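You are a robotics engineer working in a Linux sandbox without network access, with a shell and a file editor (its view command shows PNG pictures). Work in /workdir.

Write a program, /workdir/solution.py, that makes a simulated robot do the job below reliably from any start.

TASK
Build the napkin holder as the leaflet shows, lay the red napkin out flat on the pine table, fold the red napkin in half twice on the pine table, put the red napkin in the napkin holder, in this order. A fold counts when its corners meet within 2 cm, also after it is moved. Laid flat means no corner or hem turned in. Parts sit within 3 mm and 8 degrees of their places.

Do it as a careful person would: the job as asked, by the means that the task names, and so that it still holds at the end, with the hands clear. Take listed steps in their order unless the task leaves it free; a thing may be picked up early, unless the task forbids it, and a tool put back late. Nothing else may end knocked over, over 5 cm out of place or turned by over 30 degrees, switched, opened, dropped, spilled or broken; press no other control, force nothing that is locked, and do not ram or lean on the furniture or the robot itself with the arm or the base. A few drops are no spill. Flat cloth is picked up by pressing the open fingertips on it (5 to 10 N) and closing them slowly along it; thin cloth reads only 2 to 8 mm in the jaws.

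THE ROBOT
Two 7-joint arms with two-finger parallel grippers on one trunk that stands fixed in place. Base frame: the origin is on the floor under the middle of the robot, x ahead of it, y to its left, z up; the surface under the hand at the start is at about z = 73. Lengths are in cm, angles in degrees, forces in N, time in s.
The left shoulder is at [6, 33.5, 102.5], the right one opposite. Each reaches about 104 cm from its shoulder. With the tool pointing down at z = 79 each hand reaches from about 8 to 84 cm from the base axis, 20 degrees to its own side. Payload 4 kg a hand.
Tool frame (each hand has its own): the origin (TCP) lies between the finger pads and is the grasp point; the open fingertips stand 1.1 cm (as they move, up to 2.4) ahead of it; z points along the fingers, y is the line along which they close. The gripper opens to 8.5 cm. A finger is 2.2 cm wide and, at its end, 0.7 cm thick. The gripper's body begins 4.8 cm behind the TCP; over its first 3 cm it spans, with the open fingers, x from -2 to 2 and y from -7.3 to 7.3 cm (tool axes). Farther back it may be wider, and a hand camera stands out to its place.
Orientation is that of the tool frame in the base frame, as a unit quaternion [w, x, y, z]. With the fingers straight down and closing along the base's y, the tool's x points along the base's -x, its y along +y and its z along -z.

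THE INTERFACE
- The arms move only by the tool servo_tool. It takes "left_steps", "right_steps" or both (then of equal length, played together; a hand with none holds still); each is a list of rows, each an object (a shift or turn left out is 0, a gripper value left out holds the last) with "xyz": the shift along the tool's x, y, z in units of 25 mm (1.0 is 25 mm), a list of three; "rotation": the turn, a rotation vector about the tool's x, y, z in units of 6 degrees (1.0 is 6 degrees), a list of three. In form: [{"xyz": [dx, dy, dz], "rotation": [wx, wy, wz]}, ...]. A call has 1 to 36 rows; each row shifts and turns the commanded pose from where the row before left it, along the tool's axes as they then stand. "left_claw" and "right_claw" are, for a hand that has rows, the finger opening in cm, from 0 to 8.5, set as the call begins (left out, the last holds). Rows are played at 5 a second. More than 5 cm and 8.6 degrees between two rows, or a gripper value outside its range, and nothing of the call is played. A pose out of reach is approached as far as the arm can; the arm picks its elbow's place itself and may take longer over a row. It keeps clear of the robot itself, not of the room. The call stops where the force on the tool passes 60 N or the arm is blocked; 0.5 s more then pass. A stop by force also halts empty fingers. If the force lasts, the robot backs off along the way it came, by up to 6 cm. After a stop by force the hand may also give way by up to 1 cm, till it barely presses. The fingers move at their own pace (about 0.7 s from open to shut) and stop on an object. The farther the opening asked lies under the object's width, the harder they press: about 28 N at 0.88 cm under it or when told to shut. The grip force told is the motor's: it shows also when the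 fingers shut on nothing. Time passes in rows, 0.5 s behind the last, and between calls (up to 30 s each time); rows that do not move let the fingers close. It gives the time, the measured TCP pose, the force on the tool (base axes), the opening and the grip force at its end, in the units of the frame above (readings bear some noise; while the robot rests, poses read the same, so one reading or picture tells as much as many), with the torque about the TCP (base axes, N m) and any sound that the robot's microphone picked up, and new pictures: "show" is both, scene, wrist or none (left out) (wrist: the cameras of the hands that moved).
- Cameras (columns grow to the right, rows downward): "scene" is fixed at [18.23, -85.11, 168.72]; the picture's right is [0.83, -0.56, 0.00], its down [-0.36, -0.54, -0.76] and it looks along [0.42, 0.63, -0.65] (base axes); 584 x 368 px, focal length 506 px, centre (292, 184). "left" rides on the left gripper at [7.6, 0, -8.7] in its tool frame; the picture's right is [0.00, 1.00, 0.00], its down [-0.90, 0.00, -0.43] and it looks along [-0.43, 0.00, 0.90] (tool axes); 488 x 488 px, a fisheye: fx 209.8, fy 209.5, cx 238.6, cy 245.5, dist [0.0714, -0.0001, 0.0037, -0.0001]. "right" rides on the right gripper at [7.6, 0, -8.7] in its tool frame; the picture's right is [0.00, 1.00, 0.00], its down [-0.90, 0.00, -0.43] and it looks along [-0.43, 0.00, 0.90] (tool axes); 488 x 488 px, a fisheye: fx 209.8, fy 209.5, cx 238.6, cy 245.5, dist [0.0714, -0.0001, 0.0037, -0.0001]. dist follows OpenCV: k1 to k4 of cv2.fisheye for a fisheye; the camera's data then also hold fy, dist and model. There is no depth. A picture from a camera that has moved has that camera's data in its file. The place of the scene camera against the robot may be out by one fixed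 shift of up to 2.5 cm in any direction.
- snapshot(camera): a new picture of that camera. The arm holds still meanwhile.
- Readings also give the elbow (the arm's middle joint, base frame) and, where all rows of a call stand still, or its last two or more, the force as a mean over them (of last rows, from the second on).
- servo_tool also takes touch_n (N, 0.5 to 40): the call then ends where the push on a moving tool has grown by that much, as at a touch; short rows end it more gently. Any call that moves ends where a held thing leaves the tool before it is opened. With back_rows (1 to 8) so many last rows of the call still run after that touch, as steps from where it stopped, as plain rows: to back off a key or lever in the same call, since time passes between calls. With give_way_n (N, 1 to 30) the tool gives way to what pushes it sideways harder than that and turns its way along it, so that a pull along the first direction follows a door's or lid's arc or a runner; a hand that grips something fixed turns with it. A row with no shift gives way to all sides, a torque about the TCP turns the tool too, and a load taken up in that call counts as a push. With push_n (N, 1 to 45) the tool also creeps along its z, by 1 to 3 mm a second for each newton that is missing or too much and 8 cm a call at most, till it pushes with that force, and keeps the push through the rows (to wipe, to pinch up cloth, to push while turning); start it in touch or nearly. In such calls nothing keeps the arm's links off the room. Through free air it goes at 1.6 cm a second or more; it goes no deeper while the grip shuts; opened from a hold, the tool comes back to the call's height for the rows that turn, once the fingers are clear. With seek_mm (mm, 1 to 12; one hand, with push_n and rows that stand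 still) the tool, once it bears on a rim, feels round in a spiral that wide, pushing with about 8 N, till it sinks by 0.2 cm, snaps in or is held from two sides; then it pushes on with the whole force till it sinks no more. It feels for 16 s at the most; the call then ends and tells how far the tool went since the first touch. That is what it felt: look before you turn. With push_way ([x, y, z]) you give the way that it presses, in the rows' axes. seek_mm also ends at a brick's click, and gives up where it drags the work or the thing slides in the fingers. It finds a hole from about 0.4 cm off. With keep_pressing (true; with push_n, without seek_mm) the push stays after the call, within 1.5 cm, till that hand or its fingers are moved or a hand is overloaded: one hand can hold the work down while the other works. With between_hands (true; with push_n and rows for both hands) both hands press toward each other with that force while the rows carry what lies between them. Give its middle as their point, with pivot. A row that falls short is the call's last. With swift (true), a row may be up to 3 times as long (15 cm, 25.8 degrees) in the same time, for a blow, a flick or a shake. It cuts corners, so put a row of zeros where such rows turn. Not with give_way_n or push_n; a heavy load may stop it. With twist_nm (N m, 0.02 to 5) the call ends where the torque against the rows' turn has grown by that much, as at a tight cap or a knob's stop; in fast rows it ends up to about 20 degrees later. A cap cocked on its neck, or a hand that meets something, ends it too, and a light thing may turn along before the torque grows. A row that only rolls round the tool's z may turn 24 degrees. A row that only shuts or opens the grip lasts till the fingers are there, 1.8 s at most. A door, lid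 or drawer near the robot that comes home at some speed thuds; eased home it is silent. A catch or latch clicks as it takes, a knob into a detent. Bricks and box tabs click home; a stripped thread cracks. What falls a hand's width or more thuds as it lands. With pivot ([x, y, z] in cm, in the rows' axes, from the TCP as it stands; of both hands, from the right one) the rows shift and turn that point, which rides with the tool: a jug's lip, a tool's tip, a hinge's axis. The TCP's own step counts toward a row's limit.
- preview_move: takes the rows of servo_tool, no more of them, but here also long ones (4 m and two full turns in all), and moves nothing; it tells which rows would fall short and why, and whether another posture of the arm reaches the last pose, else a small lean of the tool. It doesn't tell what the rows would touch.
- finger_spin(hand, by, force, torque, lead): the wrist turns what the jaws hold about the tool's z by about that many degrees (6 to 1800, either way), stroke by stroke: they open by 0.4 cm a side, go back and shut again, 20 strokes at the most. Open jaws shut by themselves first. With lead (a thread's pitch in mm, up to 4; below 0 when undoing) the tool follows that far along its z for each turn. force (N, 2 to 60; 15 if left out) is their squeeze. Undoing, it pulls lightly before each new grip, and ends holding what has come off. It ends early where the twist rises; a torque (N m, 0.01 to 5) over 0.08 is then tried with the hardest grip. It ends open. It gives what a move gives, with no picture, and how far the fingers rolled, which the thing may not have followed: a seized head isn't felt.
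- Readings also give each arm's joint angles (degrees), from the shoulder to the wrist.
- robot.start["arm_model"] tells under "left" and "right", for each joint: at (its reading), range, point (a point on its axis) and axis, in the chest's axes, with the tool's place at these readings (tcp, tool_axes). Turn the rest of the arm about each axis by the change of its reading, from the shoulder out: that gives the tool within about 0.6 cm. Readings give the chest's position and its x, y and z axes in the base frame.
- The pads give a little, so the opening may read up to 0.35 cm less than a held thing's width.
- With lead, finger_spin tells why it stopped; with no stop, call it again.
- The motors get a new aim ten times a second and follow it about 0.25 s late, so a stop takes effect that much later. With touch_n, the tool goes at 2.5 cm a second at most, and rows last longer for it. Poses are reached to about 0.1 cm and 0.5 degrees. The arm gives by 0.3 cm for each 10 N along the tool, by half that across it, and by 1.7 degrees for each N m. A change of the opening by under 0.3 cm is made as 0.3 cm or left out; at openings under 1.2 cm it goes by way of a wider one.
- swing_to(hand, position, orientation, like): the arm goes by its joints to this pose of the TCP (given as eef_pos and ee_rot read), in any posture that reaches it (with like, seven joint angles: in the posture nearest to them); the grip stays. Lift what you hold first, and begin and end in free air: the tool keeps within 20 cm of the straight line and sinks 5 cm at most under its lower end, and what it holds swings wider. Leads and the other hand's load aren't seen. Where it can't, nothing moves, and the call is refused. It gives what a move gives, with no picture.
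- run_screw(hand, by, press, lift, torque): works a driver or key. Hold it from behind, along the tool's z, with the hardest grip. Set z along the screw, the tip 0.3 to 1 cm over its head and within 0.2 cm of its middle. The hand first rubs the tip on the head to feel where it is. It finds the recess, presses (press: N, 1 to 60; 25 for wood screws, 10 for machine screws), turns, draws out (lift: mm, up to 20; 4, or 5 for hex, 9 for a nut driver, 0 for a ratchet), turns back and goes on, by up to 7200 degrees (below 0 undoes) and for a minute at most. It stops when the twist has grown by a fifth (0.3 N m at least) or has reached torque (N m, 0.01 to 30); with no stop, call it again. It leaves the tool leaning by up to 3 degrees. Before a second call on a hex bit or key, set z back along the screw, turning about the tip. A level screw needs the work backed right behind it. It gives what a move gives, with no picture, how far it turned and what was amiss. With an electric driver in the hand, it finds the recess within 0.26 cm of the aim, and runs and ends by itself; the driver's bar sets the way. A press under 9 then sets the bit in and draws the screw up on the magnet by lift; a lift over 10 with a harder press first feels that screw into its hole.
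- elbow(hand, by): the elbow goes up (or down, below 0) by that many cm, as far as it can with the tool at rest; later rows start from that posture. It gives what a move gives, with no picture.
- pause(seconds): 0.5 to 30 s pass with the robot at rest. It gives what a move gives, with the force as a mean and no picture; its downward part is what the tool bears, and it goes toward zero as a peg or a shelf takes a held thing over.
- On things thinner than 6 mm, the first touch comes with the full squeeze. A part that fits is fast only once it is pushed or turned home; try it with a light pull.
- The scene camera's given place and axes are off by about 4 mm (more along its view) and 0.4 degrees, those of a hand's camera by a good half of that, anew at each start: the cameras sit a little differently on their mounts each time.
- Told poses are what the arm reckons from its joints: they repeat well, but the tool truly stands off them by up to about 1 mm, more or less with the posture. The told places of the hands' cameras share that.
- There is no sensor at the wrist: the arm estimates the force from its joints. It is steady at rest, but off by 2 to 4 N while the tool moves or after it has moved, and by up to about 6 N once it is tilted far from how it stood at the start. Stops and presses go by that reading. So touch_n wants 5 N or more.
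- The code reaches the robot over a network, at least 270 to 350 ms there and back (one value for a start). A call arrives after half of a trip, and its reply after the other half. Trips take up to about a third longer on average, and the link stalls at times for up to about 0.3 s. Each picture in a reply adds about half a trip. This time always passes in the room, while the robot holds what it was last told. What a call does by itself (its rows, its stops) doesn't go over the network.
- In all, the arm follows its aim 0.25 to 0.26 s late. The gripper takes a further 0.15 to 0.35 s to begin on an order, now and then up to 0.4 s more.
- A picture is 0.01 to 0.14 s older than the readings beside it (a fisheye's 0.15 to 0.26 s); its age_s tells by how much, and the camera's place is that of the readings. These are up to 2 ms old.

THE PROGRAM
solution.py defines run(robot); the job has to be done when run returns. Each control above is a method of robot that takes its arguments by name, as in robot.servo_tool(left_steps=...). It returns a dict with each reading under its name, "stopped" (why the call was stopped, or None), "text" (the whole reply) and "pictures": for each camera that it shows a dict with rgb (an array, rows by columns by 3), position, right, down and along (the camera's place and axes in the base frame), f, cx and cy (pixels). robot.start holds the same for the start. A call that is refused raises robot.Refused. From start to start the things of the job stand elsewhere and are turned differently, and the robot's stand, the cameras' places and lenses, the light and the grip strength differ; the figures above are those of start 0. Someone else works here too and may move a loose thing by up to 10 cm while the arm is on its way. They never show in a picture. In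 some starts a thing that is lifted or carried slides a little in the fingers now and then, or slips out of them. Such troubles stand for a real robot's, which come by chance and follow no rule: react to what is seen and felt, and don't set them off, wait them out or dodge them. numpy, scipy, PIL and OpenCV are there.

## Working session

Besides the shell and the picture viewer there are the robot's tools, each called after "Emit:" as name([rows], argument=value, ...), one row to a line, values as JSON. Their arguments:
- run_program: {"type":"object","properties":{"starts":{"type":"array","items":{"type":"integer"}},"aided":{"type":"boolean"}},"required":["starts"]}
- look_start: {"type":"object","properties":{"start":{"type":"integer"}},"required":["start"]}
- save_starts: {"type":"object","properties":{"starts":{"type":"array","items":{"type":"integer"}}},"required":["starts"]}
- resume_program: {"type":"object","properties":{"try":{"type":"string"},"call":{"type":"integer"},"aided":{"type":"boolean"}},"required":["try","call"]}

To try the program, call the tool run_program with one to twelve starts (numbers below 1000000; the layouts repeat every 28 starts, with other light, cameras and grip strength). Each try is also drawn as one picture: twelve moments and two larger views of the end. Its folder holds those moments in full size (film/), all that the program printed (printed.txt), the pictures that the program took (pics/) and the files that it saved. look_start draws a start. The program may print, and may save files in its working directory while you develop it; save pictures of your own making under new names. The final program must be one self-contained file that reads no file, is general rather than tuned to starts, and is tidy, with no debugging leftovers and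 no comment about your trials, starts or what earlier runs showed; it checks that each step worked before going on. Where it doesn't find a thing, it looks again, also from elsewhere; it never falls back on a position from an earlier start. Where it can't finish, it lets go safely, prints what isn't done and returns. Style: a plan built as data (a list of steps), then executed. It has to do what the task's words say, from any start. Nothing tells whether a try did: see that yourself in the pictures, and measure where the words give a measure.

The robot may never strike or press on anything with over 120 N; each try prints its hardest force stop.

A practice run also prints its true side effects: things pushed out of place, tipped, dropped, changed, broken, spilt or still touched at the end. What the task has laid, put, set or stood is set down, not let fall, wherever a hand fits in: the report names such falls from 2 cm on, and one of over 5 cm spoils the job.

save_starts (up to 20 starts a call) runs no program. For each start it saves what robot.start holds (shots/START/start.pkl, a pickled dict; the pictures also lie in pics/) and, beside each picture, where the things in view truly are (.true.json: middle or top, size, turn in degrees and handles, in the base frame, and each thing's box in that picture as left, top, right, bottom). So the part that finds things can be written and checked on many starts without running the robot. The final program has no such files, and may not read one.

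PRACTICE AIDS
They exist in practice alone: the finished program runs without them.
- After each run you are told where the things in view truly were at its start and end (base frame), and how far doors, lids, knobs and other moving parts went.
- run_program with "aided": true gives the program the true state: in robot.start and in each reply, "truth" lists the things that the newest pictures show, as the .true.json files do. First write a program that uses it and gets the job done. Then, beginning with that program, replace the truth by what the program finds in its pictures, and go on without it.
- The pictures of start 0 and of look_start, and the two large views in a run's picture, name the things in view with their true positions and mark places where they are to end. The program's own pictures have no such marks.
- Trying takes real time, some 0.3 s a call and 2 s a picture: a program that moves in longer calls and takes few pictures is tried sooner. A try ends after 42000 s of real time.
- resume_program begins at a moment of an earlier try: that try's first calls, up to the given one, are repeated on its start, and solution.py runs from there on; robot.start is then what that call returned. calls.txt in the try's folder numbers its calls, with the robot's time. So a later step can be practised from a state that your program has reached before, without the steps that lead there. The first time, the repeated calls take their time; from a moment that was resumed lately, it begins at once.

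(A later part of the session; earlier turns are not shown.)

```bash
cd /workdir && cat src/h_napkin.py src/k_plan.py dev/sol_full.py
```

```text
# ---------------------------------------------------------------- seeing the napkin

CLOTH_Z = TABLE_Z + 0.15
CHECK = 3.9
SIDE = 8 * CHECK
TABLE_EDGE, TABLE_END = -42.0, 58.7


def across(v):
    """The level vector a quarter turn to the left."""
    return np.array([-v[1], v[0]])


def crossing(way, point, other_way, other_point):
    """Where two level lines meet."""
    return point + way * np.linalg.lstsq(np.column_stack([way, -other_way]), other_point - point, rcond=None)[0][0]


@dataclass(eq=False)
class Corner:
    """A pointed place of the napkin's outline; `sides` lead away from it, the cloth to the left of the first."""
    tip: np.ndarray
    sides: np.ndarray
    gap: float = 0.0
    plain: float = 0.0

    def point(self, a, b):
        return self.tip + a * self.sides[0] + b * self.sides[1]


class Spread:
    """The napkin as seen from above, on the table's level."""

    def __init__(self, views, middle, z=CLOTH_Z):
        self.grid, self.z = Grid(middle, 40, 0.125), z
        points = self.grid.points(z)
        nearness = np.array([(view.sample(view.clear, points) > 0.9) / np.linalg.norm(points - view.origin, axis=-1)
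                             for view in views])
        self.seen = nearness.max(0) > 0
        self.redness = np.choose(nearness.argmax(0), [view.sample(view.redness, points) for view in views]) * self.seen
        full = np.median(np.r_[self.redness[self.redness > 0.4], 1.0])
        red = cv2.morphologyEx(np.uint8(self.redness > 0.3 * full), cv2.MORPH_OPEN, disc(1))
        outlines = cv2.findContours(cv2.morphologyEx(red, cv2.MORPH_CLOSE, disc(6)), cv2.RETR_EXTERNAL,
                                    cv2.CHAIN_APPROX_NONE)[0]
        outline = max(outlines, key=cv2.contourArea, default=np.zeros((1, 1, 2), np.int32))
        self.cloth = cv2.drawContours(np.zeros(self.grid.shape, np.float32), [outline], 0, 1, -1)
        self.area = self.cloth.sum() * self.grid.cell ** 2
        self.outline = self.evenly(self.grid.xy(outline[:, 0, ::-1]))
        ground = cv2.morphologyEx(self.redness, cv2.MORPH_CLOSE, disc(5))
        self.lines = np.clip((ground - self.redness) / np.maximum(0.5 * ground, 0.2), 0, 1) * self.cloth

    @staticmethod
    def evenly(points):
        """A closed line, smoothed, as points a millimetre apart that run anticlockwise."""
        points = ndimage.gaussian_filter1d(points, 1.5, axis=0, mode="wrap")
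        if cv2.contourArea(np.float32(points), oriented=True) < 0:
            points = points[::-1]
        run = np.r_[0, np.cumsum(np.linalg.norm(np.diff(points, axis=0), axis=1))]
        return np.column_stack([np.interp(np.arange(0, run[-1] + 0.05, 0.1), run, values) for values in points.T])

    def value(self, image, xy):
        return ndimage.map_coordinates(image, np.moveaxis(self.grid.cells(xy), -1, 0), order=1, output=float)

    @property
    def middle(self):
        return self.grid.xy(np.argwhere(self.cloth).mean(0))

    @property
    def in_full_view(self):
        rim = self.outline[:, None] + np.array([toward(angle)[:2] for angle in range(0, 360, 90)])
        return self.area > 60 and self.value(self.seen, rim).min() > 0.5

    def inside(self, margin):
        """Points on the cloth at least this far from its outline."""
        return self.grid.xy(np.argwhere(cv2.erode(self.cloth, disc(int(margin / self.grid.cell))))[::5])

    @cached_property
    def points(self):
        """All pointed places of the outline, those most like a flat corner of the napkin first."""
        ahead, behind = (np.roll(self.outline, -shift, 0) - self.outline for shift in (25, -25))
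        angle = np.degrees(np.arctan2(ahead[:, 0] * behind[:, 1] - ahead[:, 1] * behind[:, 0], np.sum(ahead * behind, 1)))
        angle = ndimage.gaussian_filter1d(angle % 360, 2, mode="wrap")
        peaks = np.flatnonzero((angle == ndimage.minimum_filter1d(angle, 41, mode="wrap")) & (angle < 135))
        return sorted(map(self.corner_at, peaks), key=lambda corner: -corner.plain)

    def corner_at(self, index):
        runs = [self.outline.take(index + way * np.arange(7, 36), 0, mode="wrap") for way in (1, -1)]
        sides = np.array([unit(run[-10:].mean(0) - run[:10].mean(0)) for run in runs])
        tip = crossing(sides[0], runs[0].mean(0), sides[1], runs[1].mean(0))
        if norm(tip - self.outline[index]) > 1.5:
            return Corner(self.outline[index], sides, 1.5)
        corner = Corner(tip, sides, np.linalg.norm(self.outline - tip, axis=1).min())
        corner.plain = self.plainness(corner)
        return corner

    def plainness(self, corner):
        """From 0 to 1, how much a corner looks like one whole check that lies flat, with bare table round it."""
        steps = np.arange(-1.0, 5.6, 0.1)
        a, b = np.meshgrid(steps, steps, indexing="ij")
        xy = corner.point(a[..., None], b[..., None])
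        lines, cloth, seen = (self.value(image, xy) for image in (self.lines, self.cloth, self.seen))
        score = np.exp(-(corner.sides[0] @ corner.sides[1] / 0.4) ** 2 - (corner.gap / 1.0) ** 2) * seen.mean() ** 4
        for image in (lines, lines.T):
            ridge = ndimage.maximum_filter1d(image[:, (steps > 0.7) & (steps < 5.2)], 4, axis=0).mean(1)
            score *= np.max(np.minimum(ridge / 0.8, 1) * np.exp(-((steps - CHECK + 0.1) / 0.9) ** 4))
        inner = (np.minimum(a, b) > 0.6) & (np.maximum(a, b) < 2.8)
        outer = (np.minimum(a, b) < -0.5) & (np.maximum(a, b) < 4)
        return float(score * np.exp(-5 * lines[inner].mean()) * (1 - cloth[outer].mean()))

    @cached_property
    def box(self):
        """The corners, anticlockwise, of the four straight lines that best follow the outline."""
        box = cv2.boxPoints(cv2.minAreaRect(np.float32(self.outline))).astype(float)
        for _ in range(2):
            ways = [unit(side) for side in np.roll(box, -1, 0) - box]
            nearest = np.argmin([np.abs((self.outline - start) @ across(way)) for start, way in zip(box, ways)], 0)
            if np.bincount(nearest, minlength=4).min() < 20:
                break
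            lines = [cv2.fitLine(np.float32(self.outline[nearest == k]) * 5, cv2.DIST_HUBER, 0, 0.01, 0.01).reshape(2, 2)
                     for k in range(4)]
            box = np.array([crossing(*lines[k - 1], *lines[k]) for k in range(4)]) / 5
        return box

    @property
    def lengths(self):
        return np.linalg.norm(np.roll(self.box, -1, 0) - self.box, axis=1)

    @property
    def dents(self):
        """For each corner of the box, how far the outline near it strays from the box."""
        box = np.float32(self.box)
        strays = np.abs([cv2.pointPolygonTest(box, point, True) for point in self.outline.tolist()])
        distances = np.linalg.norm(self.outline - self.box[:, None], axis=-1)
        return np.maximum(distances.min(1), (strays * (distances == distances.min(0))).max(1))

    @cached_property
    def checks(self):
        """The two directions of the white lines, and how far along each of them a line lies."""
        sides = np.roll(self.box, -1, 0) - self.box
        rough = np.degrees(np.angle(np.sum((sides @ (1, 1j)) ** 4))) / 4
        on_lines = self.grid.xy(np.argwhere(self.lines > 0.5)[::3])

        def beat(angle):
            return np.exp(2j * np.pi * (on_lines @ toward(angle)[:2]) / CHECK).sum()

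        yaw = max(rough + np.arange(-12, 12, 0.5), key=lambda angle: abs(beat(angle)) + abs(beat(angle + 90)))
        return np.array([toward(yaw)[:2], toward(yaw + 90)[:2]]), np.angle([beat(yaw), beat(yaw + 90)]) / (2 * np.pi) * CHECK

    def off_lines(self, points):
        """How far points lie beyond the nearest line, in both directions, if the checks are all even."""
        axes, offsets = self.checks
        return wrap(points @ axes.T - offsets, CHECK)

    @cached_property
    def square(self):
        """Where the corners would be if all of the napkin lay as its visible checks do."""
        axes, cloth, middle = self.checks[0], self.grid.xy(np.argwhere(self.cloth)[::3]), []
        for along, off in zip(axes @ cloth.T, self.off_lines(cloth.mean(0))):
            middle.append(min(along.mean() - off + CHECK * np.array([0, -1, 1]),
                              key=lambda line: np.sum(np.abs(along - line) > SIDE / 2 + 0.4)))
        return (middle + SIDE / 2 * np.array([(1, 1), (-1, 1), (-1, -1), (1, -1)])) @ axes

    @property
    def pleats(self):
        """The area of the white lines that lie out of place, as at a pleat or a turned-back corner."""
        on_lines = self.grid.xy(np.argwhere(self.lines * cv2.erode(self.cloth, disc(8)) > 0.5))
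        return np.sum(np.abs(self.off_lines(on_lines)).min(1) > 0.9) * self.grid.cell ** 2

    def shortfall(self):
        """The point of the whole napkin's rim that is farthest from any cloth, and the outline's point nearest to it."""
        rim = np.concatenate(np.linspace(self.square, np.roll(self.square, -1, 0), 12, endpoint=False))
        distances = np.linalg.norm(rim[:, None] - self.outline, axis=-1)
        worst = np.argmax(distances.min(1))
        return rim[worst], self.outline[distances[worst].argmin()]

    def is_box(self, short, long, slack):
        """Whether the outline is a clean rectangle of this size."""
        return np.abs(np.sort(self.lengths) - (short, short, long, long)).max() < slack and self.dents.max() < slack

    @property
    def is_flat(self):
        return self.is_box(SIDE - 0.3, SIDE - 0.3, 1.1) and norm(np.subtract(*self.shortfall())) < 1.4

    def is_even(self, slack):
        """Whether the top layer has no pleat and its checks end at the outline's corners."""
        return self.pleats < 0.9 and np.linalg.norm(self.off_lines(self.box), axis=1).max() < slack

    @property
    def is_halved(self):
        return self.is_box(15.2, 30.8, 1.5) and self.is_even(1.4)

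    @property
    def is_quartered(self):
        return self.is_box(15.2, 15.2, 1.8) and self.is_even(1.8)

    @property
    def is_folded(self):
        return self.is_box(SIDE / 2, SIDE, 4) or self.is_box(SIDE / 2, SIDE / 2, 4)

    def lies_as_in(self, view):
        """Whether another picture shows cloth just inside this outline and none just outside it."""
        ways = np.roll(self.outline, -5, 0) - np.roll(self.outline, 5, 0)
        inward = np.c_[-ways[:, 1], ways[:, 0], 0 * ways[:, 0]] / np.linalg.norm(ways, axis=1)[:, None]
        inner, outer = (np.c_[self.outline, np.full(len(ways), self.z)] + side * inward for side in (1.0, -1.3))
        seen = np.minimum(view.sample(view.clear, inner), view.sample(view.clear, outer)) > 0.9
        seen &= np.linalg.norm(inner - view.origin, axis=1) < 2.2 * (view.origin[2] - self.z)
        agree = view.sample(view.redness, inner) - view.sample(view.redness, outer) > 0.25
        dbg('lies', seen.sum(), round(agree[seen].mean(), 2))
        return np.sum(agree & seen) >= 0.45 * seen.sum()

    def hems(self):
        """Places along the outline, as straight `Corner`s, scored by how much they look like a flat hem."""
        along, inward = np.meshgrid(np.arange(-2.5, 2.6, 0.1), np.arange(0.6, 4.8, 0.1), indexing="ij")
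        for index in range(0, len(self.outline), 15):
            run = self.outline.take(index + np.arange(-20, 21), 0, mode="wrap")
            way = unit(run[-1] - run[0])
            hem = Corner(run[20], np.array([way, across(way)]))
            lines = self.value(self.lines, hem.point(along[..., None], inward[..., None]))
            rung = ndimage.maximum_filter1d(lines[:, :24], 4, axis=0).mean(1).max()
            rail = ndimage.maximum_filter1d(lines[:, 26:], 4, axis=1).mean(0).max()
            bend = np.abs((run - run.mean(0)) @ across(way)).max()
            hem.plain = rung * rail * np.exp(-5 * max(lines[:, :24].mean() - 0.15, 0) - (bend / 0.5) ** 2)
            yield hem


def table_edge(view, middle, inward, half):
    """A point on the table's edge near `middle` and the heading from there on to the table; None if no edge shows."""
    best = (12.0, None)
    us, vs = np.arange(-7, 7, 0.15), np.arange(-half, half, 0.5)
    for yaw in inward + np.arange(-6, 6.1, 0.25):
        points = at(middle, TABLE_Z) + us[:, None, None] * toward(yaw) + vs[:, None] * toward(yaw + 90)
        sharp, soft = (ndimage.gaussian_filter1d(view.sample(view.rgb, points)[..., 0], blur, axis=0, order=1) / 0.15
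                       for blur in (2, 8))
        seen = ndimage.minimum_filter1d(view.sample(view.clear, points), 9, axis=0) > 0.9
        score = np.sum((sharp - soft) * seen, 1) / np.maximum(seen.sum(1), 30)
        if score.max() > best[0]:
            best = (score.max(), (at(middle, TABLE_Z) + us[score.argmax()] * toward(yaw), yaw))
    return best[1]


# ---------------------------------------------------------------- the plan

@dataclass
class Step:
    """`act` does the step and tells whether it worked; if not, the plan goes on from `back` steps before it."""
    name: str
    act: callable
    back: int = 0
    tries: int = 2


def make_plan(builder, folder):
    fences = [Step(f"set a fence in the {slot} slot", partial(builder.fill, slot)) for slot in SLOTS]
    trees = [Step(f"set a tree in the {hole} hole", partial(builder.fill, hole)) for hole in HOLES]
    return [Step("find the holder's base", builder.begin),
            *fences,
            *trees,
            Step("see that the holder is complete", builder.is_complete, back=len(fences + trees), tries=3),
            Step("lay the napkin out flat", folder.lay_flat, tries=3),
            Step("fold the napkin in half", folder.fold_once, back=1, tries=10),
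            Step("fold the napkin in half again", folder.fold_again, back=2, tries=5),
            Step("put the napkin in the holder", folder.put_in_holder, back=3, tries=3),
            Step("see that the holder is still complete", builder.is_complete)]


def execute(plan, rig):
    """Works through the plan; gives the steps that aren't done."""
    index = 0
    while index < len(plan):
        step = plan[index]
        dbg('STEP', step.name)
        try:
            done = step.act()
        except (Trouble, rig.robot.Refused) as trouble:
            print(f"{step.name}: {trouble}")
            rig.put_down_all()
            done = False
        step.tries -= not done
        if not step.tries:
            break
        index += 1 if done else -step.back
    return plan[index:]


def run(robot):
    rig = Rig(robot)
    builder = Builder(rig)
    undone = execute(make_plan(builder, Folder(rig, builder)), rig)
    rig.put_down_all()
    print("Not done: " + "; ".join(step.name for step in undone) if undone else "All steps are done.")
exec(open('/workdir/dev/off.py').read())
import os,traceback
START=int(os.getcwd().split('start')[-1].split('_')[0])
real_run=run
CAP=1250; REDO=False
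class Cap(Exception): pass
_call=Rig.call
def call(self,c,**a):
    if self.reading['clock']>CAP: raise Cap('time')
    return _call(self,c,**a)
Rig.call=call
_lay=Folder.lay_flat
def lay(self):
    if not REDO and self.open_side.any(): raise Cap('redo')
    return _lay(self)
Folder.lay_flat=lay
def run(robot):
    global SPY,FRAME
    SPY=spy=Spy(robot)
    if spy.truth:
        spy.snapshot(camera='scene'); h=named(spy.truth,'napkin holder')[0]; FRAME=Holder(np.array(h['centre'][:2]),h['yaw']+90)
    try: real_run(spy)
    except Cap as e: print('CAP',e,spy.n)
    except Exception: print(traceback.format_exc()[-500:])
    if spy.truth: dbg_end(spy)
```

```bash
cd /workdir && cat src/i_cloth.py
```

```text
# ---------------------------------------------------------------- handling cloth

PINCH, BITE = 4.0, 2.8
WORK_MIDDLE = (-20.0, 37.0)
LANE = WORK_MIDDLE[1]
FAR_ROW = -6.0
OVERSHOOT, SLACK = 2.0, 7.0
SWAYS = rotation([(roll, pitch, 0) for pitch, roll in sorted(itertools.product(range(-60, 61, 2), range(-45, 46, 3)),
                                                             key=lambda sway: sway[0] ** 2 + 4 * sway[1] ** 2)])


@dataclass(eq=False)
class Hold:
    """Where the fingers stand, and the line along which they close, to pinch up cloth near a point of its edge."""
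    point: np.ndarray
    closing: np.ndarray
    worth: float = 0.0
    edge: np.ndarray = None


def gripper_points(p, R, opening):
    boxes = [block(*(np.linspace(low, high, 4) for low, high in box.T)) for box in gripper_boxes(opening)]
    points = np.concatenate(boxes)
    return np.r_[points, points * (1, -1, 1)] @ R.T + p


def apart(left, right):
    """Whether the hands keep clear of each other at these poses, with the arms uncrossed."""
    gap = gripper_gaps((gripper_points(*left, PINCH) - right[0]) @ right[1], gripper_boxes(PINCH)).min()
    order = wrap(bearing("right", wrist_of(*left)) - bearing("right", wrist_of(*right)))
    beyond = norm((wrist_of(*left) - SHOULDER["right"])[:2]) - norm((wrist_of(*right) - SHOULDER["right"])[:2])
    return gap > 2.5 and (order > 5 or beyond > 15 and order > -14)


def swayed(hand, tip, R, yaw):
    """The pose with the shut fingertips at a point, swayed from R, by choice along `yaw`, no more than reach needs."""
    attitudes = turn(UP, yaw) @ SWAYS @ turn(UP, -yaw) @ R
    wrists = tip - (WRIST_TO_TCP + fingertip(0)) * attitudes[:, :, 2]
    reach = np.linalg.norm(wrists - SHOULDER[hand], axis=1)
    R = attitudes[np.max([reach - WRIST_REACH + 2, 33 - reach, 25 - wrists[:, 0], 0 * reach], 0).argmin()]
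    return tip - fingertip(0) * R[:, 2], R


class Bar:
    """Both hands with cloth between them, moved as one by stages: their middle in the table's axes, height, heading."""

    def __init__(self, rig, table):
        self.rig, self.table = rig, table
        left, right = self.tips()
        self.width, yaw = norm(left - right), heading(left - right) - 90
        self.attitudes = {hand: turn(UP, -yaw) @ rig.pose(hand)[1] for hand in HANDS}
        self.stage = np.array([*table.local((left + right) / 2), left[2] - TABLE_Z, wrap(yaw - table.yaw)])

    def tips(self):
        return [p + fingertip(0) * R[:, 2] for p, R in map(self.rig.pose, HANDS)]

    def pose(self, hand, u, v, height, angle):
        yaw = self.table.yaw + angle
        tip = self.table.point(u, v, TABLE_Z + height) + toward(yaw + (90 if hand == "left" else -90)) * self.width / 2
        return swayed(hand, tip, turn(UP, yaw) @ self.attitudes[hand], yaw)

    def go(self, *stages, **options):
        way = []
        for stage in np.array(stages, float):
            count = int(max(abs(stage[3] - self.stage[3]) / 15, norm(stage[:3] - self.stage[:3]) / 10)) + 1
            way, self.stage = way + list(np.linspace(self.stage, stage, count + 1)[1:]), stage
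        stopped = self.rig.follow({hand: [self.pose(hand, *stage) for stage in way] for hand in HANDS}, **options)
        dbg_if(stopped, 'STOP', self.stage)
        return stopped

    def lift(self, height, **options):
        return self.go((*self.stage[:2], height, self.stage[3]), **options)

    def stretch(self, width):
        """Draws the hands apart to that width, or till the cloth is taut."""
        if width > self.width:
            self.width = width
            if self.go(self.stage, step=0.3, touch_n=5):
                self.width = norm(np.subtract(*self.tips())) - 0.8


class Hands:
    """Pinching, pressing and dragging cloth on the table beside the holder."""

    def __init__(self, rig, builder):
        self.rig, self.builder = rig, builder
        self.spread, self.open_side = None, np.zeros(2)

    @cached_property
    def table(self):
        frame = self.builder.frame
        for place in ((-26, 35), (-20, 28), (-32, 40)):
            if edge := table_edge(self.view_from(frame.point(*place)), frame.point(TABLE_EDGE, 35), frame.yaw, 20):
                point, yaw = edge
                return Holder((point - TABLE_EDGE * toward(yaw) - 35 * toward(yaw + 90))[:2], yaw)
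        raise Trouble("the table's edge isn't to be seen")

    def spot(self, u, v):
        return self.table.point(u, v)[:2]

    def way(self, angle):
        return toward(self.table.yaw + angle)[:2]

    def view_from(self, xy, height=110.0):
        """A picture from the left hand's camera, with the right hand out of the way."""
        rig, frame = self.rig, self.builder.frame
        aside = drawn_in("right", frame.point(-22, -20, 98), attitude(15, 10, 15))
        if rig.place("right")[1] > aside[1] + 2:
            rig.travel("right", aside, attitude(15, 10, 15), height=92)
        rig.unwind("right", 75)
        cramped = max(38 - norm((at(xy, 0) - SHOULDER["left"])[:2]), 0)
        return rig.look_down("left", at(xy, height) + cramped * toward(frame.yaw), frame.yaw, 7 - min(2 * cramped, 13), WIDE)

    def look(self, around=None, z=CLOTH_Z, height=110.0):
        """The napkin, seen whole from above."""
        spots = [self.spot(*place) for place in ((8, 34), WORK_MIDDLE, (-15, 5), (20, 40))]
        spots = ([] if around is None else [around]) + spots
        for attempt in range(8):
            middle = spots.pop(0)
            view = self.view_from(middle - self.way(0), height)
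            spread = Spread([view], middle, z)
            dbg_look(spread, view)
            if spread.area > 60 and norm(spread.middle - middle) < (10 if spread.in_full_view else 2 * (attempt > 1)):
                self.spread = spread
                return spread
            spots, height = [spread.middle] + spots if spread.area > 30 else spots + [middle], 110.0
        raise Trouble("the napkin isn't to be seen")

    def stands(self, hand, xy, closing, opening=PINCH):
        """(cost, place, attitude) for either way round to set both fingertips down at a point, where in reach."""
        z = HOLDER_TOP if np.abs(self.builder.holder.local(xy)).max() < HOLDER_HALF - 3 else TABLE_Z
        obstacles, found = self.builder.obstacles(), []
        obstacles = obstacles[(np.linalg.norm(obstacles[:, :2] - xy, axis=1) < 32) & (obstacles[:, 2] > z + 0.1)]
        for yaw in heading(closing) + np.array([-90, 90]):
            for lean in sorted(range(-25, 46, 5), key=abs):
                R = attitude(yaw, lean, yaw)
                p = touching(xy, R, opening, z)
                room = gripper_gaps((obstacles - p) @ R, gripper_boxes(opening)).min(initial=9)
                if room > 0.6 and all(reachable(hand, p + lift * UP, R, WRIST_REACH - 0.7) for lift in (0, 3)):
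                    found.append(((lean / 25) ** 2 + (wrap(yaw - bearing(hand, p)) / 90) ** 2, p, R))
                    break
        return sorted(found, key=lambda stand: stand[0])

    def plan_pair(self, pair, opening=PINCH):
        """Each hand's pose at its hold, such that the hands can then turn to stand side by side, or None."""
        spin, options = wrap(self.table.yaw + 90 - heading(pair[0].point - pair[1].point)), []
        for hand, hold, side in zip(HANDS, pair, (90, -90)):
            middle = bearing(hand, self.spot(*WORK_MIDDLE) + 15 * self.way(side))
            options.append([(cost + ((wrap(split_attitude(R)[0] - middle) + spin) / 100) ** 4, (p, R))
                            for cost, p, R in self.stands(hand, hold.point, hold.closing, opening)])
        plans = [(left[0] + right[0], {"left": left[1], "right": right[1]})
                 for left, right in itertools.product(*options) if apart(left[1], right[1])]
        return min(plans, key=lambda plan: plan[0], default=(0, None))[1]

    def hover(self, poses, opening):
        """Brings the hands over their poses; tells whether they got there and the napkin still lies as last seen."""
        rig = self.rig
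        stopped = any(rig.follow({hand: rig.over(hand, p + 4 * UP, R, 88.0)}, claws={hand: opening})
                      for hand, (p, R) in poses.items())
        if stopped or not self.spread.lies_as_in(rig.view("left")):
            self.rise(poses)
            return False
        return True

    def press(self, hand, p, R, force):
        """Sets the hovering fingertips down where `touching` has put them, and presses."""
        self.rig.move(hand, p + 0.7 * UP, R, step=1.5)
        self.rig.stay([hand], 5, push_n=force, push_way=downward(R))

    def has_cloth(self, hand):
        return self.rig.opening(hand) > 0.1

    def pinch_up(self, poses, opening=PINCH, force=7.0, widths=(0.1, 2.0)):
        """Pinches up the cloth with each of the hands; tells whether they all have it."""
        rig = self.rig
        if not self.hover(poses, opening):
            return False
        for hand, (p, R) in poses.items():
            self.press(hand, p, R, force)
        rig.stay(poses, 4, claw=0, push_n=force)
        rig.follow({hand: [(rig.place(hand) + UP, None)] for hand in poses}, step=1)
        dbg('pinched', [rig.opening(hand) for hand in poses])
        if all(widths[0] < rig.opening(hand) < widths[1] for hand in poses):
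            return True
        self.release(poses, opening)
        return False

    def rise(self, hands, by=8.0):
        poses = {hand: self.rig.pose(hand) for hand in hands}
        self.rig.follow({hand: [(p + 2 * UP, R), (drawn_in(hand, p + by * UP, R), R)] for hand, (p, R) in poses.items()},
                        step=2.5)

    def release(self, hands, opening=PINCH):
        self.rig.stay(hands, 4, claw=opening)
        self.rise(hands)

    def fetch(self, spread):
        """Slides the napkin to where both hands reach it."""
        by = self.spot(*WORK_MIDDLE) - spread.middle
        corners = [corner.point(3.5, 3.5) for corner in spread.points if corner.plain > 0.4]
        ahead = [point for point in corners if unit(point - spread.middle) @ unit(by) > 0.3]
        inner = sorted(spread.inside(2.75), key=lambda point: 2 * abs((point - spread.middle) @ across(by)) - point @ by)
        for point in ahead + inner[::5]:
            for _, p, R in self.stands("left", point, across(toward(bearing("left", point))), 0.0):
                if reachable("left", p + at(by, 0), R):
                    if self.hover({"left": (p, R)}, 0.0):
                        self.press("left", p, R, 6.0)
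                        self.rig.shift("left", at(by, 0), step=1.8, push_n=6.0, push_way=downward(R))
                        self.rise(["left"])
                    return
        raise Trouble("the napkin is out of reach")


class Spreader(Hands):
    """Lifts the napkin by one hem, lays it with that hem over the table's front edge and draws it back."""

    def holds(self, spread):
        found = []
        for corner in spread.points:
            inward = unit(corner.sides.sum(0))
            tip = corner.tip + corner.gap * inward * (corner.plain < 0.25)
            worth = 0.5 + 2 * corner.plain
            if corner.sides[0] @ corner.sides[1] > 0.6:
                found.append(Hold(tip + BITE * inward, inward, worth, tip))
            else:
                found += [Hold(tip + BITE * side + 1.0 * sign * across(side), side, worth, tip)
                          for side, sign in zip(corner.sides, (1, -1))]
        return found + [Hold(hem.point(0, BITE), hem.sides[1], 0.8 * hem.plain, hem.tip) for hem in spread.hems()]

    def pairs(self, spread, facing):
        """Pairs of holds for the left and the right hand, the most promising first."""
        def promise(left, right):
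            span = left.edge - right.edge
            inward = -across(unit(span))
            offsets = (spread.outline - right.edge) @ inward
            overhang = min(-offsets.min(), offsets.max() + 12 * (facing is None))
            square = abs(left.closing @ inward) + abs(right.closing @ inward)
            between = sum(np.linalg.norm(edges - hold.edge, axis=1) for hold in (left, right)) < norm(span) + 0.5
            hem = np.minimum(worths[between], 0.4).sum() / 3
            wanted = 0 if facing is None else 3 * unit((left.edge + right.edge) / 2 - middle) @ facing + hem
            return (left.worth + right.worth + min(norm(span), 29) / 12 - max(norm(span) - 32, 0) / 2
                    - overhang / 8 + square / 2 + wanted)

        middle, holds = spread.middle, self.holds(spread)
        edges, worths = np.array([hold.edge for hold in holds]), np.array([hold.worth for hold in holds])
        pairs = [pair for pair in itertools.permutations(holds, 2)
                 if norm(pair[0].point - pair[1].point) > 12 and unit(pair[0].point - pair[1].point) @ self.way(110) > -0.1]
        return sorted(((promise(*pair), pair) for pair in pairs), key=lambda item: -item[0])

    def lay_over_edge(self):
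        """Lifts the pinched napkin, pulls it taut and lays it toward the robot; a bunched one stays short of the edge."""
        bar = Bar(self.rig, self.table)
        u, v, _, angle = bar.stage
        bar.go((u, v, 12, angle), (-18, (v + LANE) / 2, 32, angle), (-16, LANE, 33, 0), step=2.5)
        bar.stretch(SIDE - 2.2)
        bar.go((0, LANE, 32, 0), (-3, LANE, 27, 0), (-9, LANE, 23, 0), (-22, LANE, 13, 0), step=2.0)
        laid = Spread([self.rig.view(hand) for hand in HANDS], self.spot(*WORK_MIDDLE))
        band = np.array([self.spot(u, LANE + v) for u in range(-15, -9) for v in range(-11, 12)])
        dbg('band', round(laid.value(laid.cloth, band).mean(), 2), round(laid.value(laid.seen, band).mean(), 2), round(bar.width, 1))
        safe = laid.value(laid.cloth, band).mean() > 0.93 and bar.width > 21 and all(map(self.has_cloth, HANDS))
        bar.go((TABLE_EDGE - OVERSHOOT, LANE, 2.2, 0) if safe else (TABLE_EDGE + 10, LANE, 1, 0), step=2.0)
        self.release(HANDS)
        return safe

    def draw_back(self, spread):
        """Presses on the napkin's far corners, lets it down over the edge a little and draws it on to the table."""
        points = [max(spread.inside(1.75), key=lambda point: point @ self.way(angle)) for angle in (40, -40)]
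        rows = self.table.local(points)[:, 0]
        by, slack = self.way(0) * (FAR_ROW - rows.max()), self.way(0) * np.clip(rows.min() - TABLE_EDGE - 6, 0, SLACK)
        poses = {}
        for hand, point in zip(HANDS, points):
            stands = self.stands(hand, point + by, across(toward(bearing(hand, point + by))), 0.0)
            if not stands or not reachable(hand, stands[0][1] - at(by, 0), stands[0][2]):
                return self.fetch(spread)
            poses[hand] = stands[0][1] - at(by, 0), stands[0][2]
        if not apart(*poses.values()):
            return self.fetch(spread)
        if not self.hover(poses, 0.0):
            return None
        for hand in HANDS:
            self.press(hand, *poses[hand], 6.0)
        for shift in (-slack, slack + by):
            self.rig.follow({hand: [(self.rig.place(hand) + at(shift, 0), None)] for hand in HANDS}, step=1.5, push_n=6.0)
        self.rise(HANDS)

    def shake_out(self, spread):
        """Lifts the top layer by one corner, so that the napkin falls open, and lays it toward the robot."""
        for corner in sorted(spread.points, key=lambda corner: -corner.tip @ self.open_side * spread.is_folded):
            inward = unit(corner.sides.sum(0))
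            for _, p, R in self.stands("left", corner.tip + 3.6 * inward, inward, 3.0)[:1]:
                if self.pinch_up({"left": (p, R)}, 3.0, 6.0):
                    stages = ((-18, 46), (-6, 46), (-8, 38), (-20, 18), (-36, 1.2))
                    tips = [p + 10 * UP] + [self.table.point(u, LANE, TABLE_Z + height) for u, height in stages]
                    self.rig.follow({"left": [swayed("left", tip, R, self.table.yaw) for tip in tips]}, step=2.5)
                    self.release(["left"])
                return
        self.fetch(spread)

    def spread_once(self, spread, facing=None):
        pairs = self.pairs(spread, facing)
        far = norm(spread.middle - self.spot(*WORK_MIDDLE)) > 14
        for promise, pair in pairs[:80 * (not far)]:
            if poses := self.plan_pair(pair):
                dbg_pair(pair)
                if self.pinch_up(poses) and self.lay_over_edge():
                    self.draw_back(self.look(self.spot(-29, LANE)))
                return
        self.fetch(spread)

    def lay_flat(self):
        """Works on the napkin till it lies flat within both hands' reach."""
        middle, areas = self.spot(*WORK_MIDDLE), []
        for attempt in range(20):
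            self.rig.unwind("left", 65)
            spread = self.look(middle if attempt else self.spread and self.spread.middle)
            if spread.is_flat and norm(spread.middle - middle) < 10:
                return True
            in_holder = np.abs(self.builder.holder.local(spread.outline)).max(1).min() < HOLDER_HALF
            stuck = len(areas) > 3 and max(spread.area, *areas[-3:]) < min(1.1 * max(areas[:-3]), 0.8 * SIDE ** 2)
            if not in_holder and (spread.is_flat or norm(spread.middle - middle) > 14):
                self.fetch(spread)
            elif attempt < 2 and spread.is_box(SIDE / 2, SIDE, 3):
                self.spread_once(spread, self.open_side)
            elif in_holder or spread.is_folded or stuck:
                self.shake_out(spread)
                areas = []
            else:
                if spread.area > 0.8 * SIDE ** 2:
                    facing = self.way(0 if len(areas) % 4 == 3 else -90)
                else:
                    facing = unit(unit(spread.points[0].tip - spread.middle) + self.way(0) / 2) if areas else None
                self.spread_once(spread, facing)
                areas.append(spread.area)
        return False
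```

```bash
cd /workdir && cat src/j_fold.py src/b_rig.py
```

```text
# ---------------------------------------------------------------- folding

CLAMP_ROW = -25.0
CREASE_BIAS = 0.4
HEM_BIAS = 1.5


class Folder(Spreader):
    """Folds the napkin, and lets it jut out over the table's left end where the left hand is to take it by its faces."""

    def fold_once(self):
        """Lifts the flat napkin at both ends of the crease and lays the hanging halves down together."""
        middles = (self.spread.square + np.roll(self.spread.square, -1, 0)) / 2
        left, right = (max(middles, key=lambda point: point @ self.way(angle)) for angle in (90, -90))
        way = unit(left - right)
        left, right = (end - CREASE_BIAS * across(way) for end in (left, right))
        poses = self.plan_pair([Hold(left - 1.4 * way, across(way)), Hold(right + 1.6 * way, across(way))], 4.4)
        if not poses:
            self.spread_once(self.spread, self.way(180))
        if not poses or not self.pinch_up(poses, 4.4, 7.0, (0.1, 0.5)):
            return False
        bar, self.open_side = Bar(self.rig, self.table), self.way(0)
        bar.lift(19, step=1.2)
        stages = [(CLAMP_ROW - SIDE / 4 + ahead, LANE + 2, height, 0)
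                  for ahead, height in ((22, 19), (22, 17.5), (19, 14), (13, 10.5), (6, 4.5), (0, 0.9))]
        bar.go(stages[0], step=1.5, swivel=4)
        self.rig.stay(HANDS, 5)
        bar.go(*stages[1:], step=1.2)
        self.release(HANDS, 3.5)
        self.look_closely(self.spot(CLAMP_ROW, LANE + 2))
        dbg_fold('F1', 0)
        return self.spread.is_halved

    def look_closely(self, around, support=TABLE_Z):
        return self.look(around, support + 0.35, support + 29)

    @cached_property
    def end(self):
        """The place on the table's left edge where the napkin is taken, and the heading from there on to the table."""
        for place in ((0, -6), (4, -12), (-5, -2)):
            view = self.view_from(self.spot(CLAMP_ROW + place[0], TABLE_END + place[1]), 100)
            if edge := table_edge(view, self.spot(CLAMP_ROW, TABLE_END), self.table.yaw - 90, 12):
                return edge
        raise Trouble("the table's left end isn't to be seen")

    def inland(self, distance, height=0.0, aside=0.0):
        return self.end[0] + distance * toward(self.end[1]) + aside * toward(self.end[1] + 90) + height * UP

    def slide(self, xy, yaw, *stages):
        """Presses on the napkin with open fingers and takes it through stages of place and turn."""
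        R = attitude(yaw)
        p = touching(xy, R, WIDE)
        if self.hover({"left": (p, R)}, WIDE):
            self.press("left", p, R, 8.0)
            way = [(at(xy, self.rig.place("left")[2]), attitude(yaw + spin)) for xy, spin in stages]
            self.rig.follow({"left": way}, step=1.2, swivel=4, push_n=8.0)
            self.rise(["left"])

    def jut(self, facing, overhang, corner=False):
        """Slides and turns the napkin till the side or corner that now faces this way juts out by that much."""
        outward = self.end[1] + 180
        for _ in range(8):
            box = self.spread.box
            outs = (box if corner else (box + np.roll(box, 1, 0)) / 2) - box.mean(0)
            out = max(outs, key=lambda out: out @ toward(facing)[:2])
            half = (SIDE / 8 ** 0.5 if corner else SIDE / 2) - 0.1
            middle = box.mean(0) - out + half * unit(out)
            spin, to = wrap(outward - heading(out)), self.inland(half - overhang)[:2]
            dbg('jut', round(spin, 1), np.round(self.table.local(to) - self.table.local(middle), 1))
            slack = 2.0 if corner else 1.0
            if abs(spin) < 2 * slack and abs((to - middle) @ toward(outward)[:2]) < 0.35 * slack and norm(to - middle) < 0.8:
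                return (self.end[0][:2] - middle) @ toward(self.end[1])[:2] + half
            free = self.spot(-21, 38)
            stages = [(free, 0), (free, spin)] if abs(spin) > 25 else []
            if abs(spin) > 25 or norm(to - middle) > 16:
                to = to - 3 * toward(outward)[:2]
            to = to + 0.25 * unit(to - middle)
            yaw = min(heading(out) + np.arange(0, 360, 90), key=lambda yaw: abs(wrap(yaw + spin / 2 - self.table.yaw)))
            self.slide(middle, yaw, *stages, (to, spin))
            facing = heading(out) + wrap(split_attitude(self.rig.pose("left")[1])[0] - yaw)
            if not self.look_closely(to).is_folded:
                break
        raise Trouble("the napkin can't be brought to the table's edge")

    def clamp(self, overhang, aside):
        """Brings one finger up under the jutting cloth and shuts the other on it; tells whether the hand has it."""
        rig, R = self.rig, attitude(self.end[1] + 90, 42, self.end[1])

        def pose(out, height, opening):
            return self.inland(-out, height, aside) - R @ (0, -opening / 2, fingertip(opening)), R

        rig.swing("left", drawn_in("left", pose(-2, 11, 6)[0], R), R, (-24, 55, 34, 80, -50, 90))
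        if not rig.move("left", *pose(overhang + 1.5, 1.4, 6), claw=6) and self.spread.lies_as_in(rig.view("left")):
            stages = ((overhang + 1.5, -2.8), (0.7, -2.8), (1.0, -1.3), (0.8, -0.5))
            rig.follow({"left": [pose(*stage, 6) for stage in stages]}, step=0.8, touch_n=8)
            dbg_view()
            for out, height, opening in ((0.6, -0.3, 4.5), (0.45, -0.1, 3.2), (0.35, 0.0, 2.0)):
                rig.move("left", *pose(out, height, opening), claw=opening)
            rig.stay(["left"], 4, claw=0)
            dbg_view('clamped')
            if self.has_cloth("left"):
                return True
            rig.move("left", *pose(overhang + 3, 1.4, 3), claw=3, step=0.5)
        self.rise(["left"])
        return False

    def take_at_edge(self, facing, overhang, corner=False):
        """Takes the side or corner of the napkin that now faces this way; gives how far it juts out then."""
        for _ in range(4):
            jutting = self.jut(facing, overhang, corner)
            if self.clamp(jutting, 0 if corner else HEM_BIAS):
                return jutting
            facing = self.end[1] + 180
            if not self.look_closely(self.spread.middle).is_folded:
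                break
        raise Trouble("the napkin can't be taken at the table's edge")

    def fold_again(self):
        """Takes the left end of the halved napkin and lays it over on the right one."""
        rig, inward = self.rig, self.end[1]
        overhang = self.take_at_edge(inward + 180, 2.0)
        last, self.open_side = SIDE - 2 * overhang + 0.6, self.way(-45)

        def pose(distance, height, lean):
            R = attitude(inward + 90, lean, inward)
            return self.inland(distance, height, HEM_BIAS) - fingertip(0) * R[:, 2], R

        stages = ((1.2, 2.4, 20), (3, 3.1, -10), (6, 3.1, -30), (12, 3.1, -35), (last - 5, 3, -35), (last, 0.9, -35))
        rig.follow({"left": [pose(*stage) for stage in stages]}, step=0.7, swivel=4)
        dbg_view('held')
        rig.stay(["left"], 3, claw=1.5)
        rig.move("left", *pose(last + 0.3, 2.0, -38), claw=3.8, step=0.3)
        rig.follow({"left": [pose(last + 2, 2.4, -38), pose(last + 5, 3.5, -38)]}, step=0.6)
        self.rise(["left"])
        self.look_closely(self.inland(0.75 * SIDE - overhang)[:2])
        dbg_fold('F2', 0)
        return self.spread.is_quartered

    def put_in_holder(self):
        """Carries the folded napkin by its four corners and lays it along the holder's diagonal."""
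        rig, builder, inward = self.rig, self.builder, self.end[1]
        self.take_at_edge(self.table.yaw - 45, 3.0, corner=True)
        builder.find_holder()
        rig.park("right")
        holder, yaw, self.open_side = builder.holder, builder.holder.yaw + 45, self.way(135)

        def pose(along, height):
            tip = holder.point(0, 0.7, HOLDER_TOP + height) + along * toward(yaw + 90)
            return swayed("left", tip, attitude(yaw), yaw - 90)

        way = [swayed("left", self.inland(by, height), attitude(inward + 90, lean, inward), inward)
               for by, height, lean in ((1.5, 6, 35), (5, 13, 20), (12, 20, 0), (14, 25, 0))]
        rig.follow({"left": way}, step=1.2, swivel=4)
        dbg_fold('hang')
        rig.follow({"left": [pose(25, 27), pose(-8, 27), pose(-11.5, 21)]}, step=1.5, swivel=4)
        rig.stay(["left"], 5)
        rig.follow({"left": [pose(*stage) for stage in ((-11.5, 19), (-9, 16.5), (-3, 13), (3, 7.5), (6.6, 0.8))]}, step=1.0)
        dbg_fold('laid')
        rig.stay(["left"], 4, claw=3.0)
        rig.follow({"left": [pose(7.6, 1.4), pose(8.2, 2.6), pose(8.4, 4), pose(8.4, 10)]}, step=0.6)
        spread = self.look_closely(holder.point(-3, 3)[:2], HOLDER_TOP)
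        dbg_fold('END', 0)
        inside = np.abs(holder.local(spread.outline)).max() < SOCKET_OFFSET
        return inside and spread.is_box(15, 15, 3.2) and spread.pleats < 1.8


# ---------------------------------------------------------------- the arms

PARK = {"left": (np.array([45.0, 45.0, 102.0]), attitude(10, 10, 10)),
        "right": (np.array([48.0, -35.0, 100.0]), attitude(0, 10, 0))}
ELBOW_UP = (0, 15, 0, 95, 0, 60)


class Rig:
    """Absolute moves and pictures on top of the robot's relative rows."""

    def __init__(self, robot):
        self.robot = robot
        self.reading = robot.start
        self.mounts = {hand: np.zeros(6) for hand in HANDS}
        self.cameras = {}
        for hand in HANDS:
            (p, R), (origin, axes) = self.pose(hand), told_pose(robot.start["pictures"][hand])
            self.cameras[hand] = (origin - p) @ R, R.T @ axes

    def call(self, control, **arguments):
        reply = getattr(self.robot, control)(**arguments)
        if "left_eef_pos" in reply:
            self.reading = reply
        return reply

    def pose(self, hand):
        w, x, y, z = self.reading[hand + "_ee_rot"]
        return np.array(self.reading[hand + "_eef_pos"], float), Rotation.from_quat([x, y, z, w]).as_matrix()

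    def place(self, hand):
        return self.pose(hand)[0]

    def opening(self, hand):
        return self.reading[hand + "_width"]

    def force(self, hand):
        return np.array(self.reading[hand + "_contact_force"], float)

    def joints(self, hand):
        return np.array(self.reading[hand + "_joint angles"], float)

    def _wound_yaw(self, hand):
        """The present yaw, with the whole turns that keep the last joint's stop out of any yaw change."""
        p, R = self.pose(hand)
        roll = self.joints(hand)[6] * (-1 if hand == "left" else 1)
        guess = bearing(hand, wrist_of(p, R)) + roll
        return guess + wrap(split_attitude(R)[0] - guess)

    def paths(self, ways, step, swivel):
        """Row-by-row poses through each hand's waypoints; the hands pass their waypoints together."""
        keys = {}
        for hand, way in ways.items():
            p, R = self.pose(hand)
            keys[hand] = [np.r_[p, self._wound_yaw(hand), split_attitude(R)[1]]]
            for p, goal in way:
                R = R if goal is None else goal
                yaw, lean = split_attitude(R)
                last, middle = keys[hand][-1][3], bearing(hand, wrist_of(p, R))
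                near = abs(wrap(yaw - last)) < 40
                keys[hand].append(np.r_[p, last + wrap(yaw - last) if near else middle + wrap(yaw - middle), lean])
        poses = {hand: [self.pose(hand)] for hand in ways}
        for k in range(len(next(iter(ways.values())))):
            legs = {hand: keys[hand][k + 1] - keys[hand][k] for hand in ways}
            count = int(max(max(norm(d[:3]) / step, (abs(d[3]) + norm(d[4:])) / swivel) for d in legs.values())) + 1
            for hand, i in itertools.product(ways, range(1, count + 1)):
                key = keys[hand][k] + legs[hand] * i / count
                poses[hand].append((key[:3], rotation(key[4:]) @ attitude(key[3])))
        return poses

    @staticmethod
    def rows(poses):
        return [{"xyz": (R0.T @ (p1 - p0) / 2.5).tolist(), "rotation": (rotation_vector(R0.T @ R1) / 6).tolist()}
                for (p0, R0), (p1, R1) in zip(poses, poses[1:])]

    def follow(self, ways, step=4.0, swivel=8.0, claws=None, **options):
        """Moves the hands through their waypoints (place, attitude or None); tells why it stopped, if it did."""
        poses = self.paths(ways, step, swivel)
        rows = {hand: self.rows(poses[hand]) for hand in ways}
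        claws = {hand + "_claw": float(width) for hand, width in (claws or {}).items()}
        for first in range(0, len(next(iter(rows.values()))), 36):
            steps = {hand + "_steps": part[first:first + 36] for hand, part in rows.items()}
            stopped = self.call("servo_tool", **steps, **claws, **options)["stopped"]
            if stopped:
                return stopped
        if not any(self.off(hand, poses[hand][-1]) for hand in ways) or "push_n" in options:
            return None
        return "fell short"

    def off(self, hand, pose):
        p, R = self.pose(hand)
        return norm(p - pose[0]) > 1.0 or norm(rotation_vector(R.T @ pose[1])) > 4

    def move(self, hand, p, R=None, claw=None, **options):
        return self.follow({hand: [(np.asarray(p, float), R)]}, claws=None if claw is None else {hand: claw}, **options)

    def shift(self, hand, by, **options):
        return self.move(hand, self.place(hand) + by, **options)

    def stay(self, hands, count=1, claw=None, **options):
        """Rows that stand still, for the fingers to move or the tool to press."""
        for hand in hands:
            options[hand + "_steps"] = [{"xyz": [0, 0, 0]}] * count
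            if claw is not None:
                options[hand + "_claw"] = float(claw)
        return self.call("servo_tool", **options)["stopped"]

    def over(self, hand, p, R, height):
        """Waypoints that go up, across with the TCP at `height` at least, and down to a pose."""
        here, now = self.pose(hand)
        way = [(drawn_in(hand, at(here, height), now), now)] if here[2] < height - 1 else []
        way += [(drawn_in(hand, at(p, height), R), R)] if p[2] < height - 1 else []
        return way + [(drawn_in(hand, p, R), R)]

    def travel(self, hand, p, R, height=88.0, claw=None):
        return self.follow({hand: self.over(hand, p, R, height)}, claws=None if claw is None else {hand: claw})

    def park(self, hand):
        if self.off(hand, PARK[hand]):
            self.travel(hand, *PARK[hand], height=95)

    def put_down_all(self):
        """Lowers whatever the hands hold till it bears on something, lets go and draws them back."""
        holding = [hand for hand in HANDS if self.reading[hand + "_grip_force"] > 2 and self.opening(hand) > 0.1]
        if holding:
            self.follow({hand: [(at(self.place(hand), TABLE_Z + 2.5), None)] for hand in holding}, step=0.5, touch_n=7)
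        for hand in holding:
            self.stay([hand], 4, claw=min(self.opening(hand) + 3, WIDE))
        for hand in HANDS:
            self.park(hand)

    def swing(self, hand, p, R, posture):
        """Takes the arm to a pose in free air, with its first six joints as near to these angles as they can be."""
        x, y, z, w = Rotation.from_matrix(R).as_quat()
        roll = wrap(split_attitude(R)[0] - bearing(hand, wrist_of(p, R))) * (-1 if hand == "left" else 1)
        for _ in range(3):
            try:
                self.call("swing_to", hand=hand, position=p.tolist(), orientation=[w, x, y, z], like=[*posture, roll])
                return
            except self.robot.Refused as e:
                dbg('swing refused', str(e)[:150])
                self.shift(hand, 6 * UP + 4 * unit(p - self.place(hand)))
        self.travel(hand, p, R)

    def unwind(self, hand, limit):
        """Gives the arm its elbow-up posture again, if one of its rolling joints has drifted beyond the limit."""
        joints = self.joints(hand)
        if min(joints[1], joints[5]) < -5 or np.abs(joints[[0, 2, 4]]).max() > limit:
            self.park(hand)
            self.swing(hand, *PARK[hand], ELBOW_UP)

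    def view(self, hand):
        """A picture from the hand's camera, taken at rest."""
        picture = self.call("snapshot", camera=hand)["pictures"][hand]
        origin, axes = told_pose(picture)
        R = axes @ self.cameras[hand][1].T
        return View(picture, (origin - R @ self.cameras[hand][0], R), self.opening(hand), self.mounts[hand])

    def look_down(self, hand, camera, yaw=None, lean=15.0, claw=None):
        """Takes a picture with the camera at this place, or as near to it as the arm goes."""
        self.unwind(hand, 90)
        out = bearing(hand, camera)
        R = attitude(out if yaw is None else yaw, lean, out)
        self.travel(hand, camera - R @ self.cameras[hand][0], R, claw=claw)
        return self.view(hand)
```

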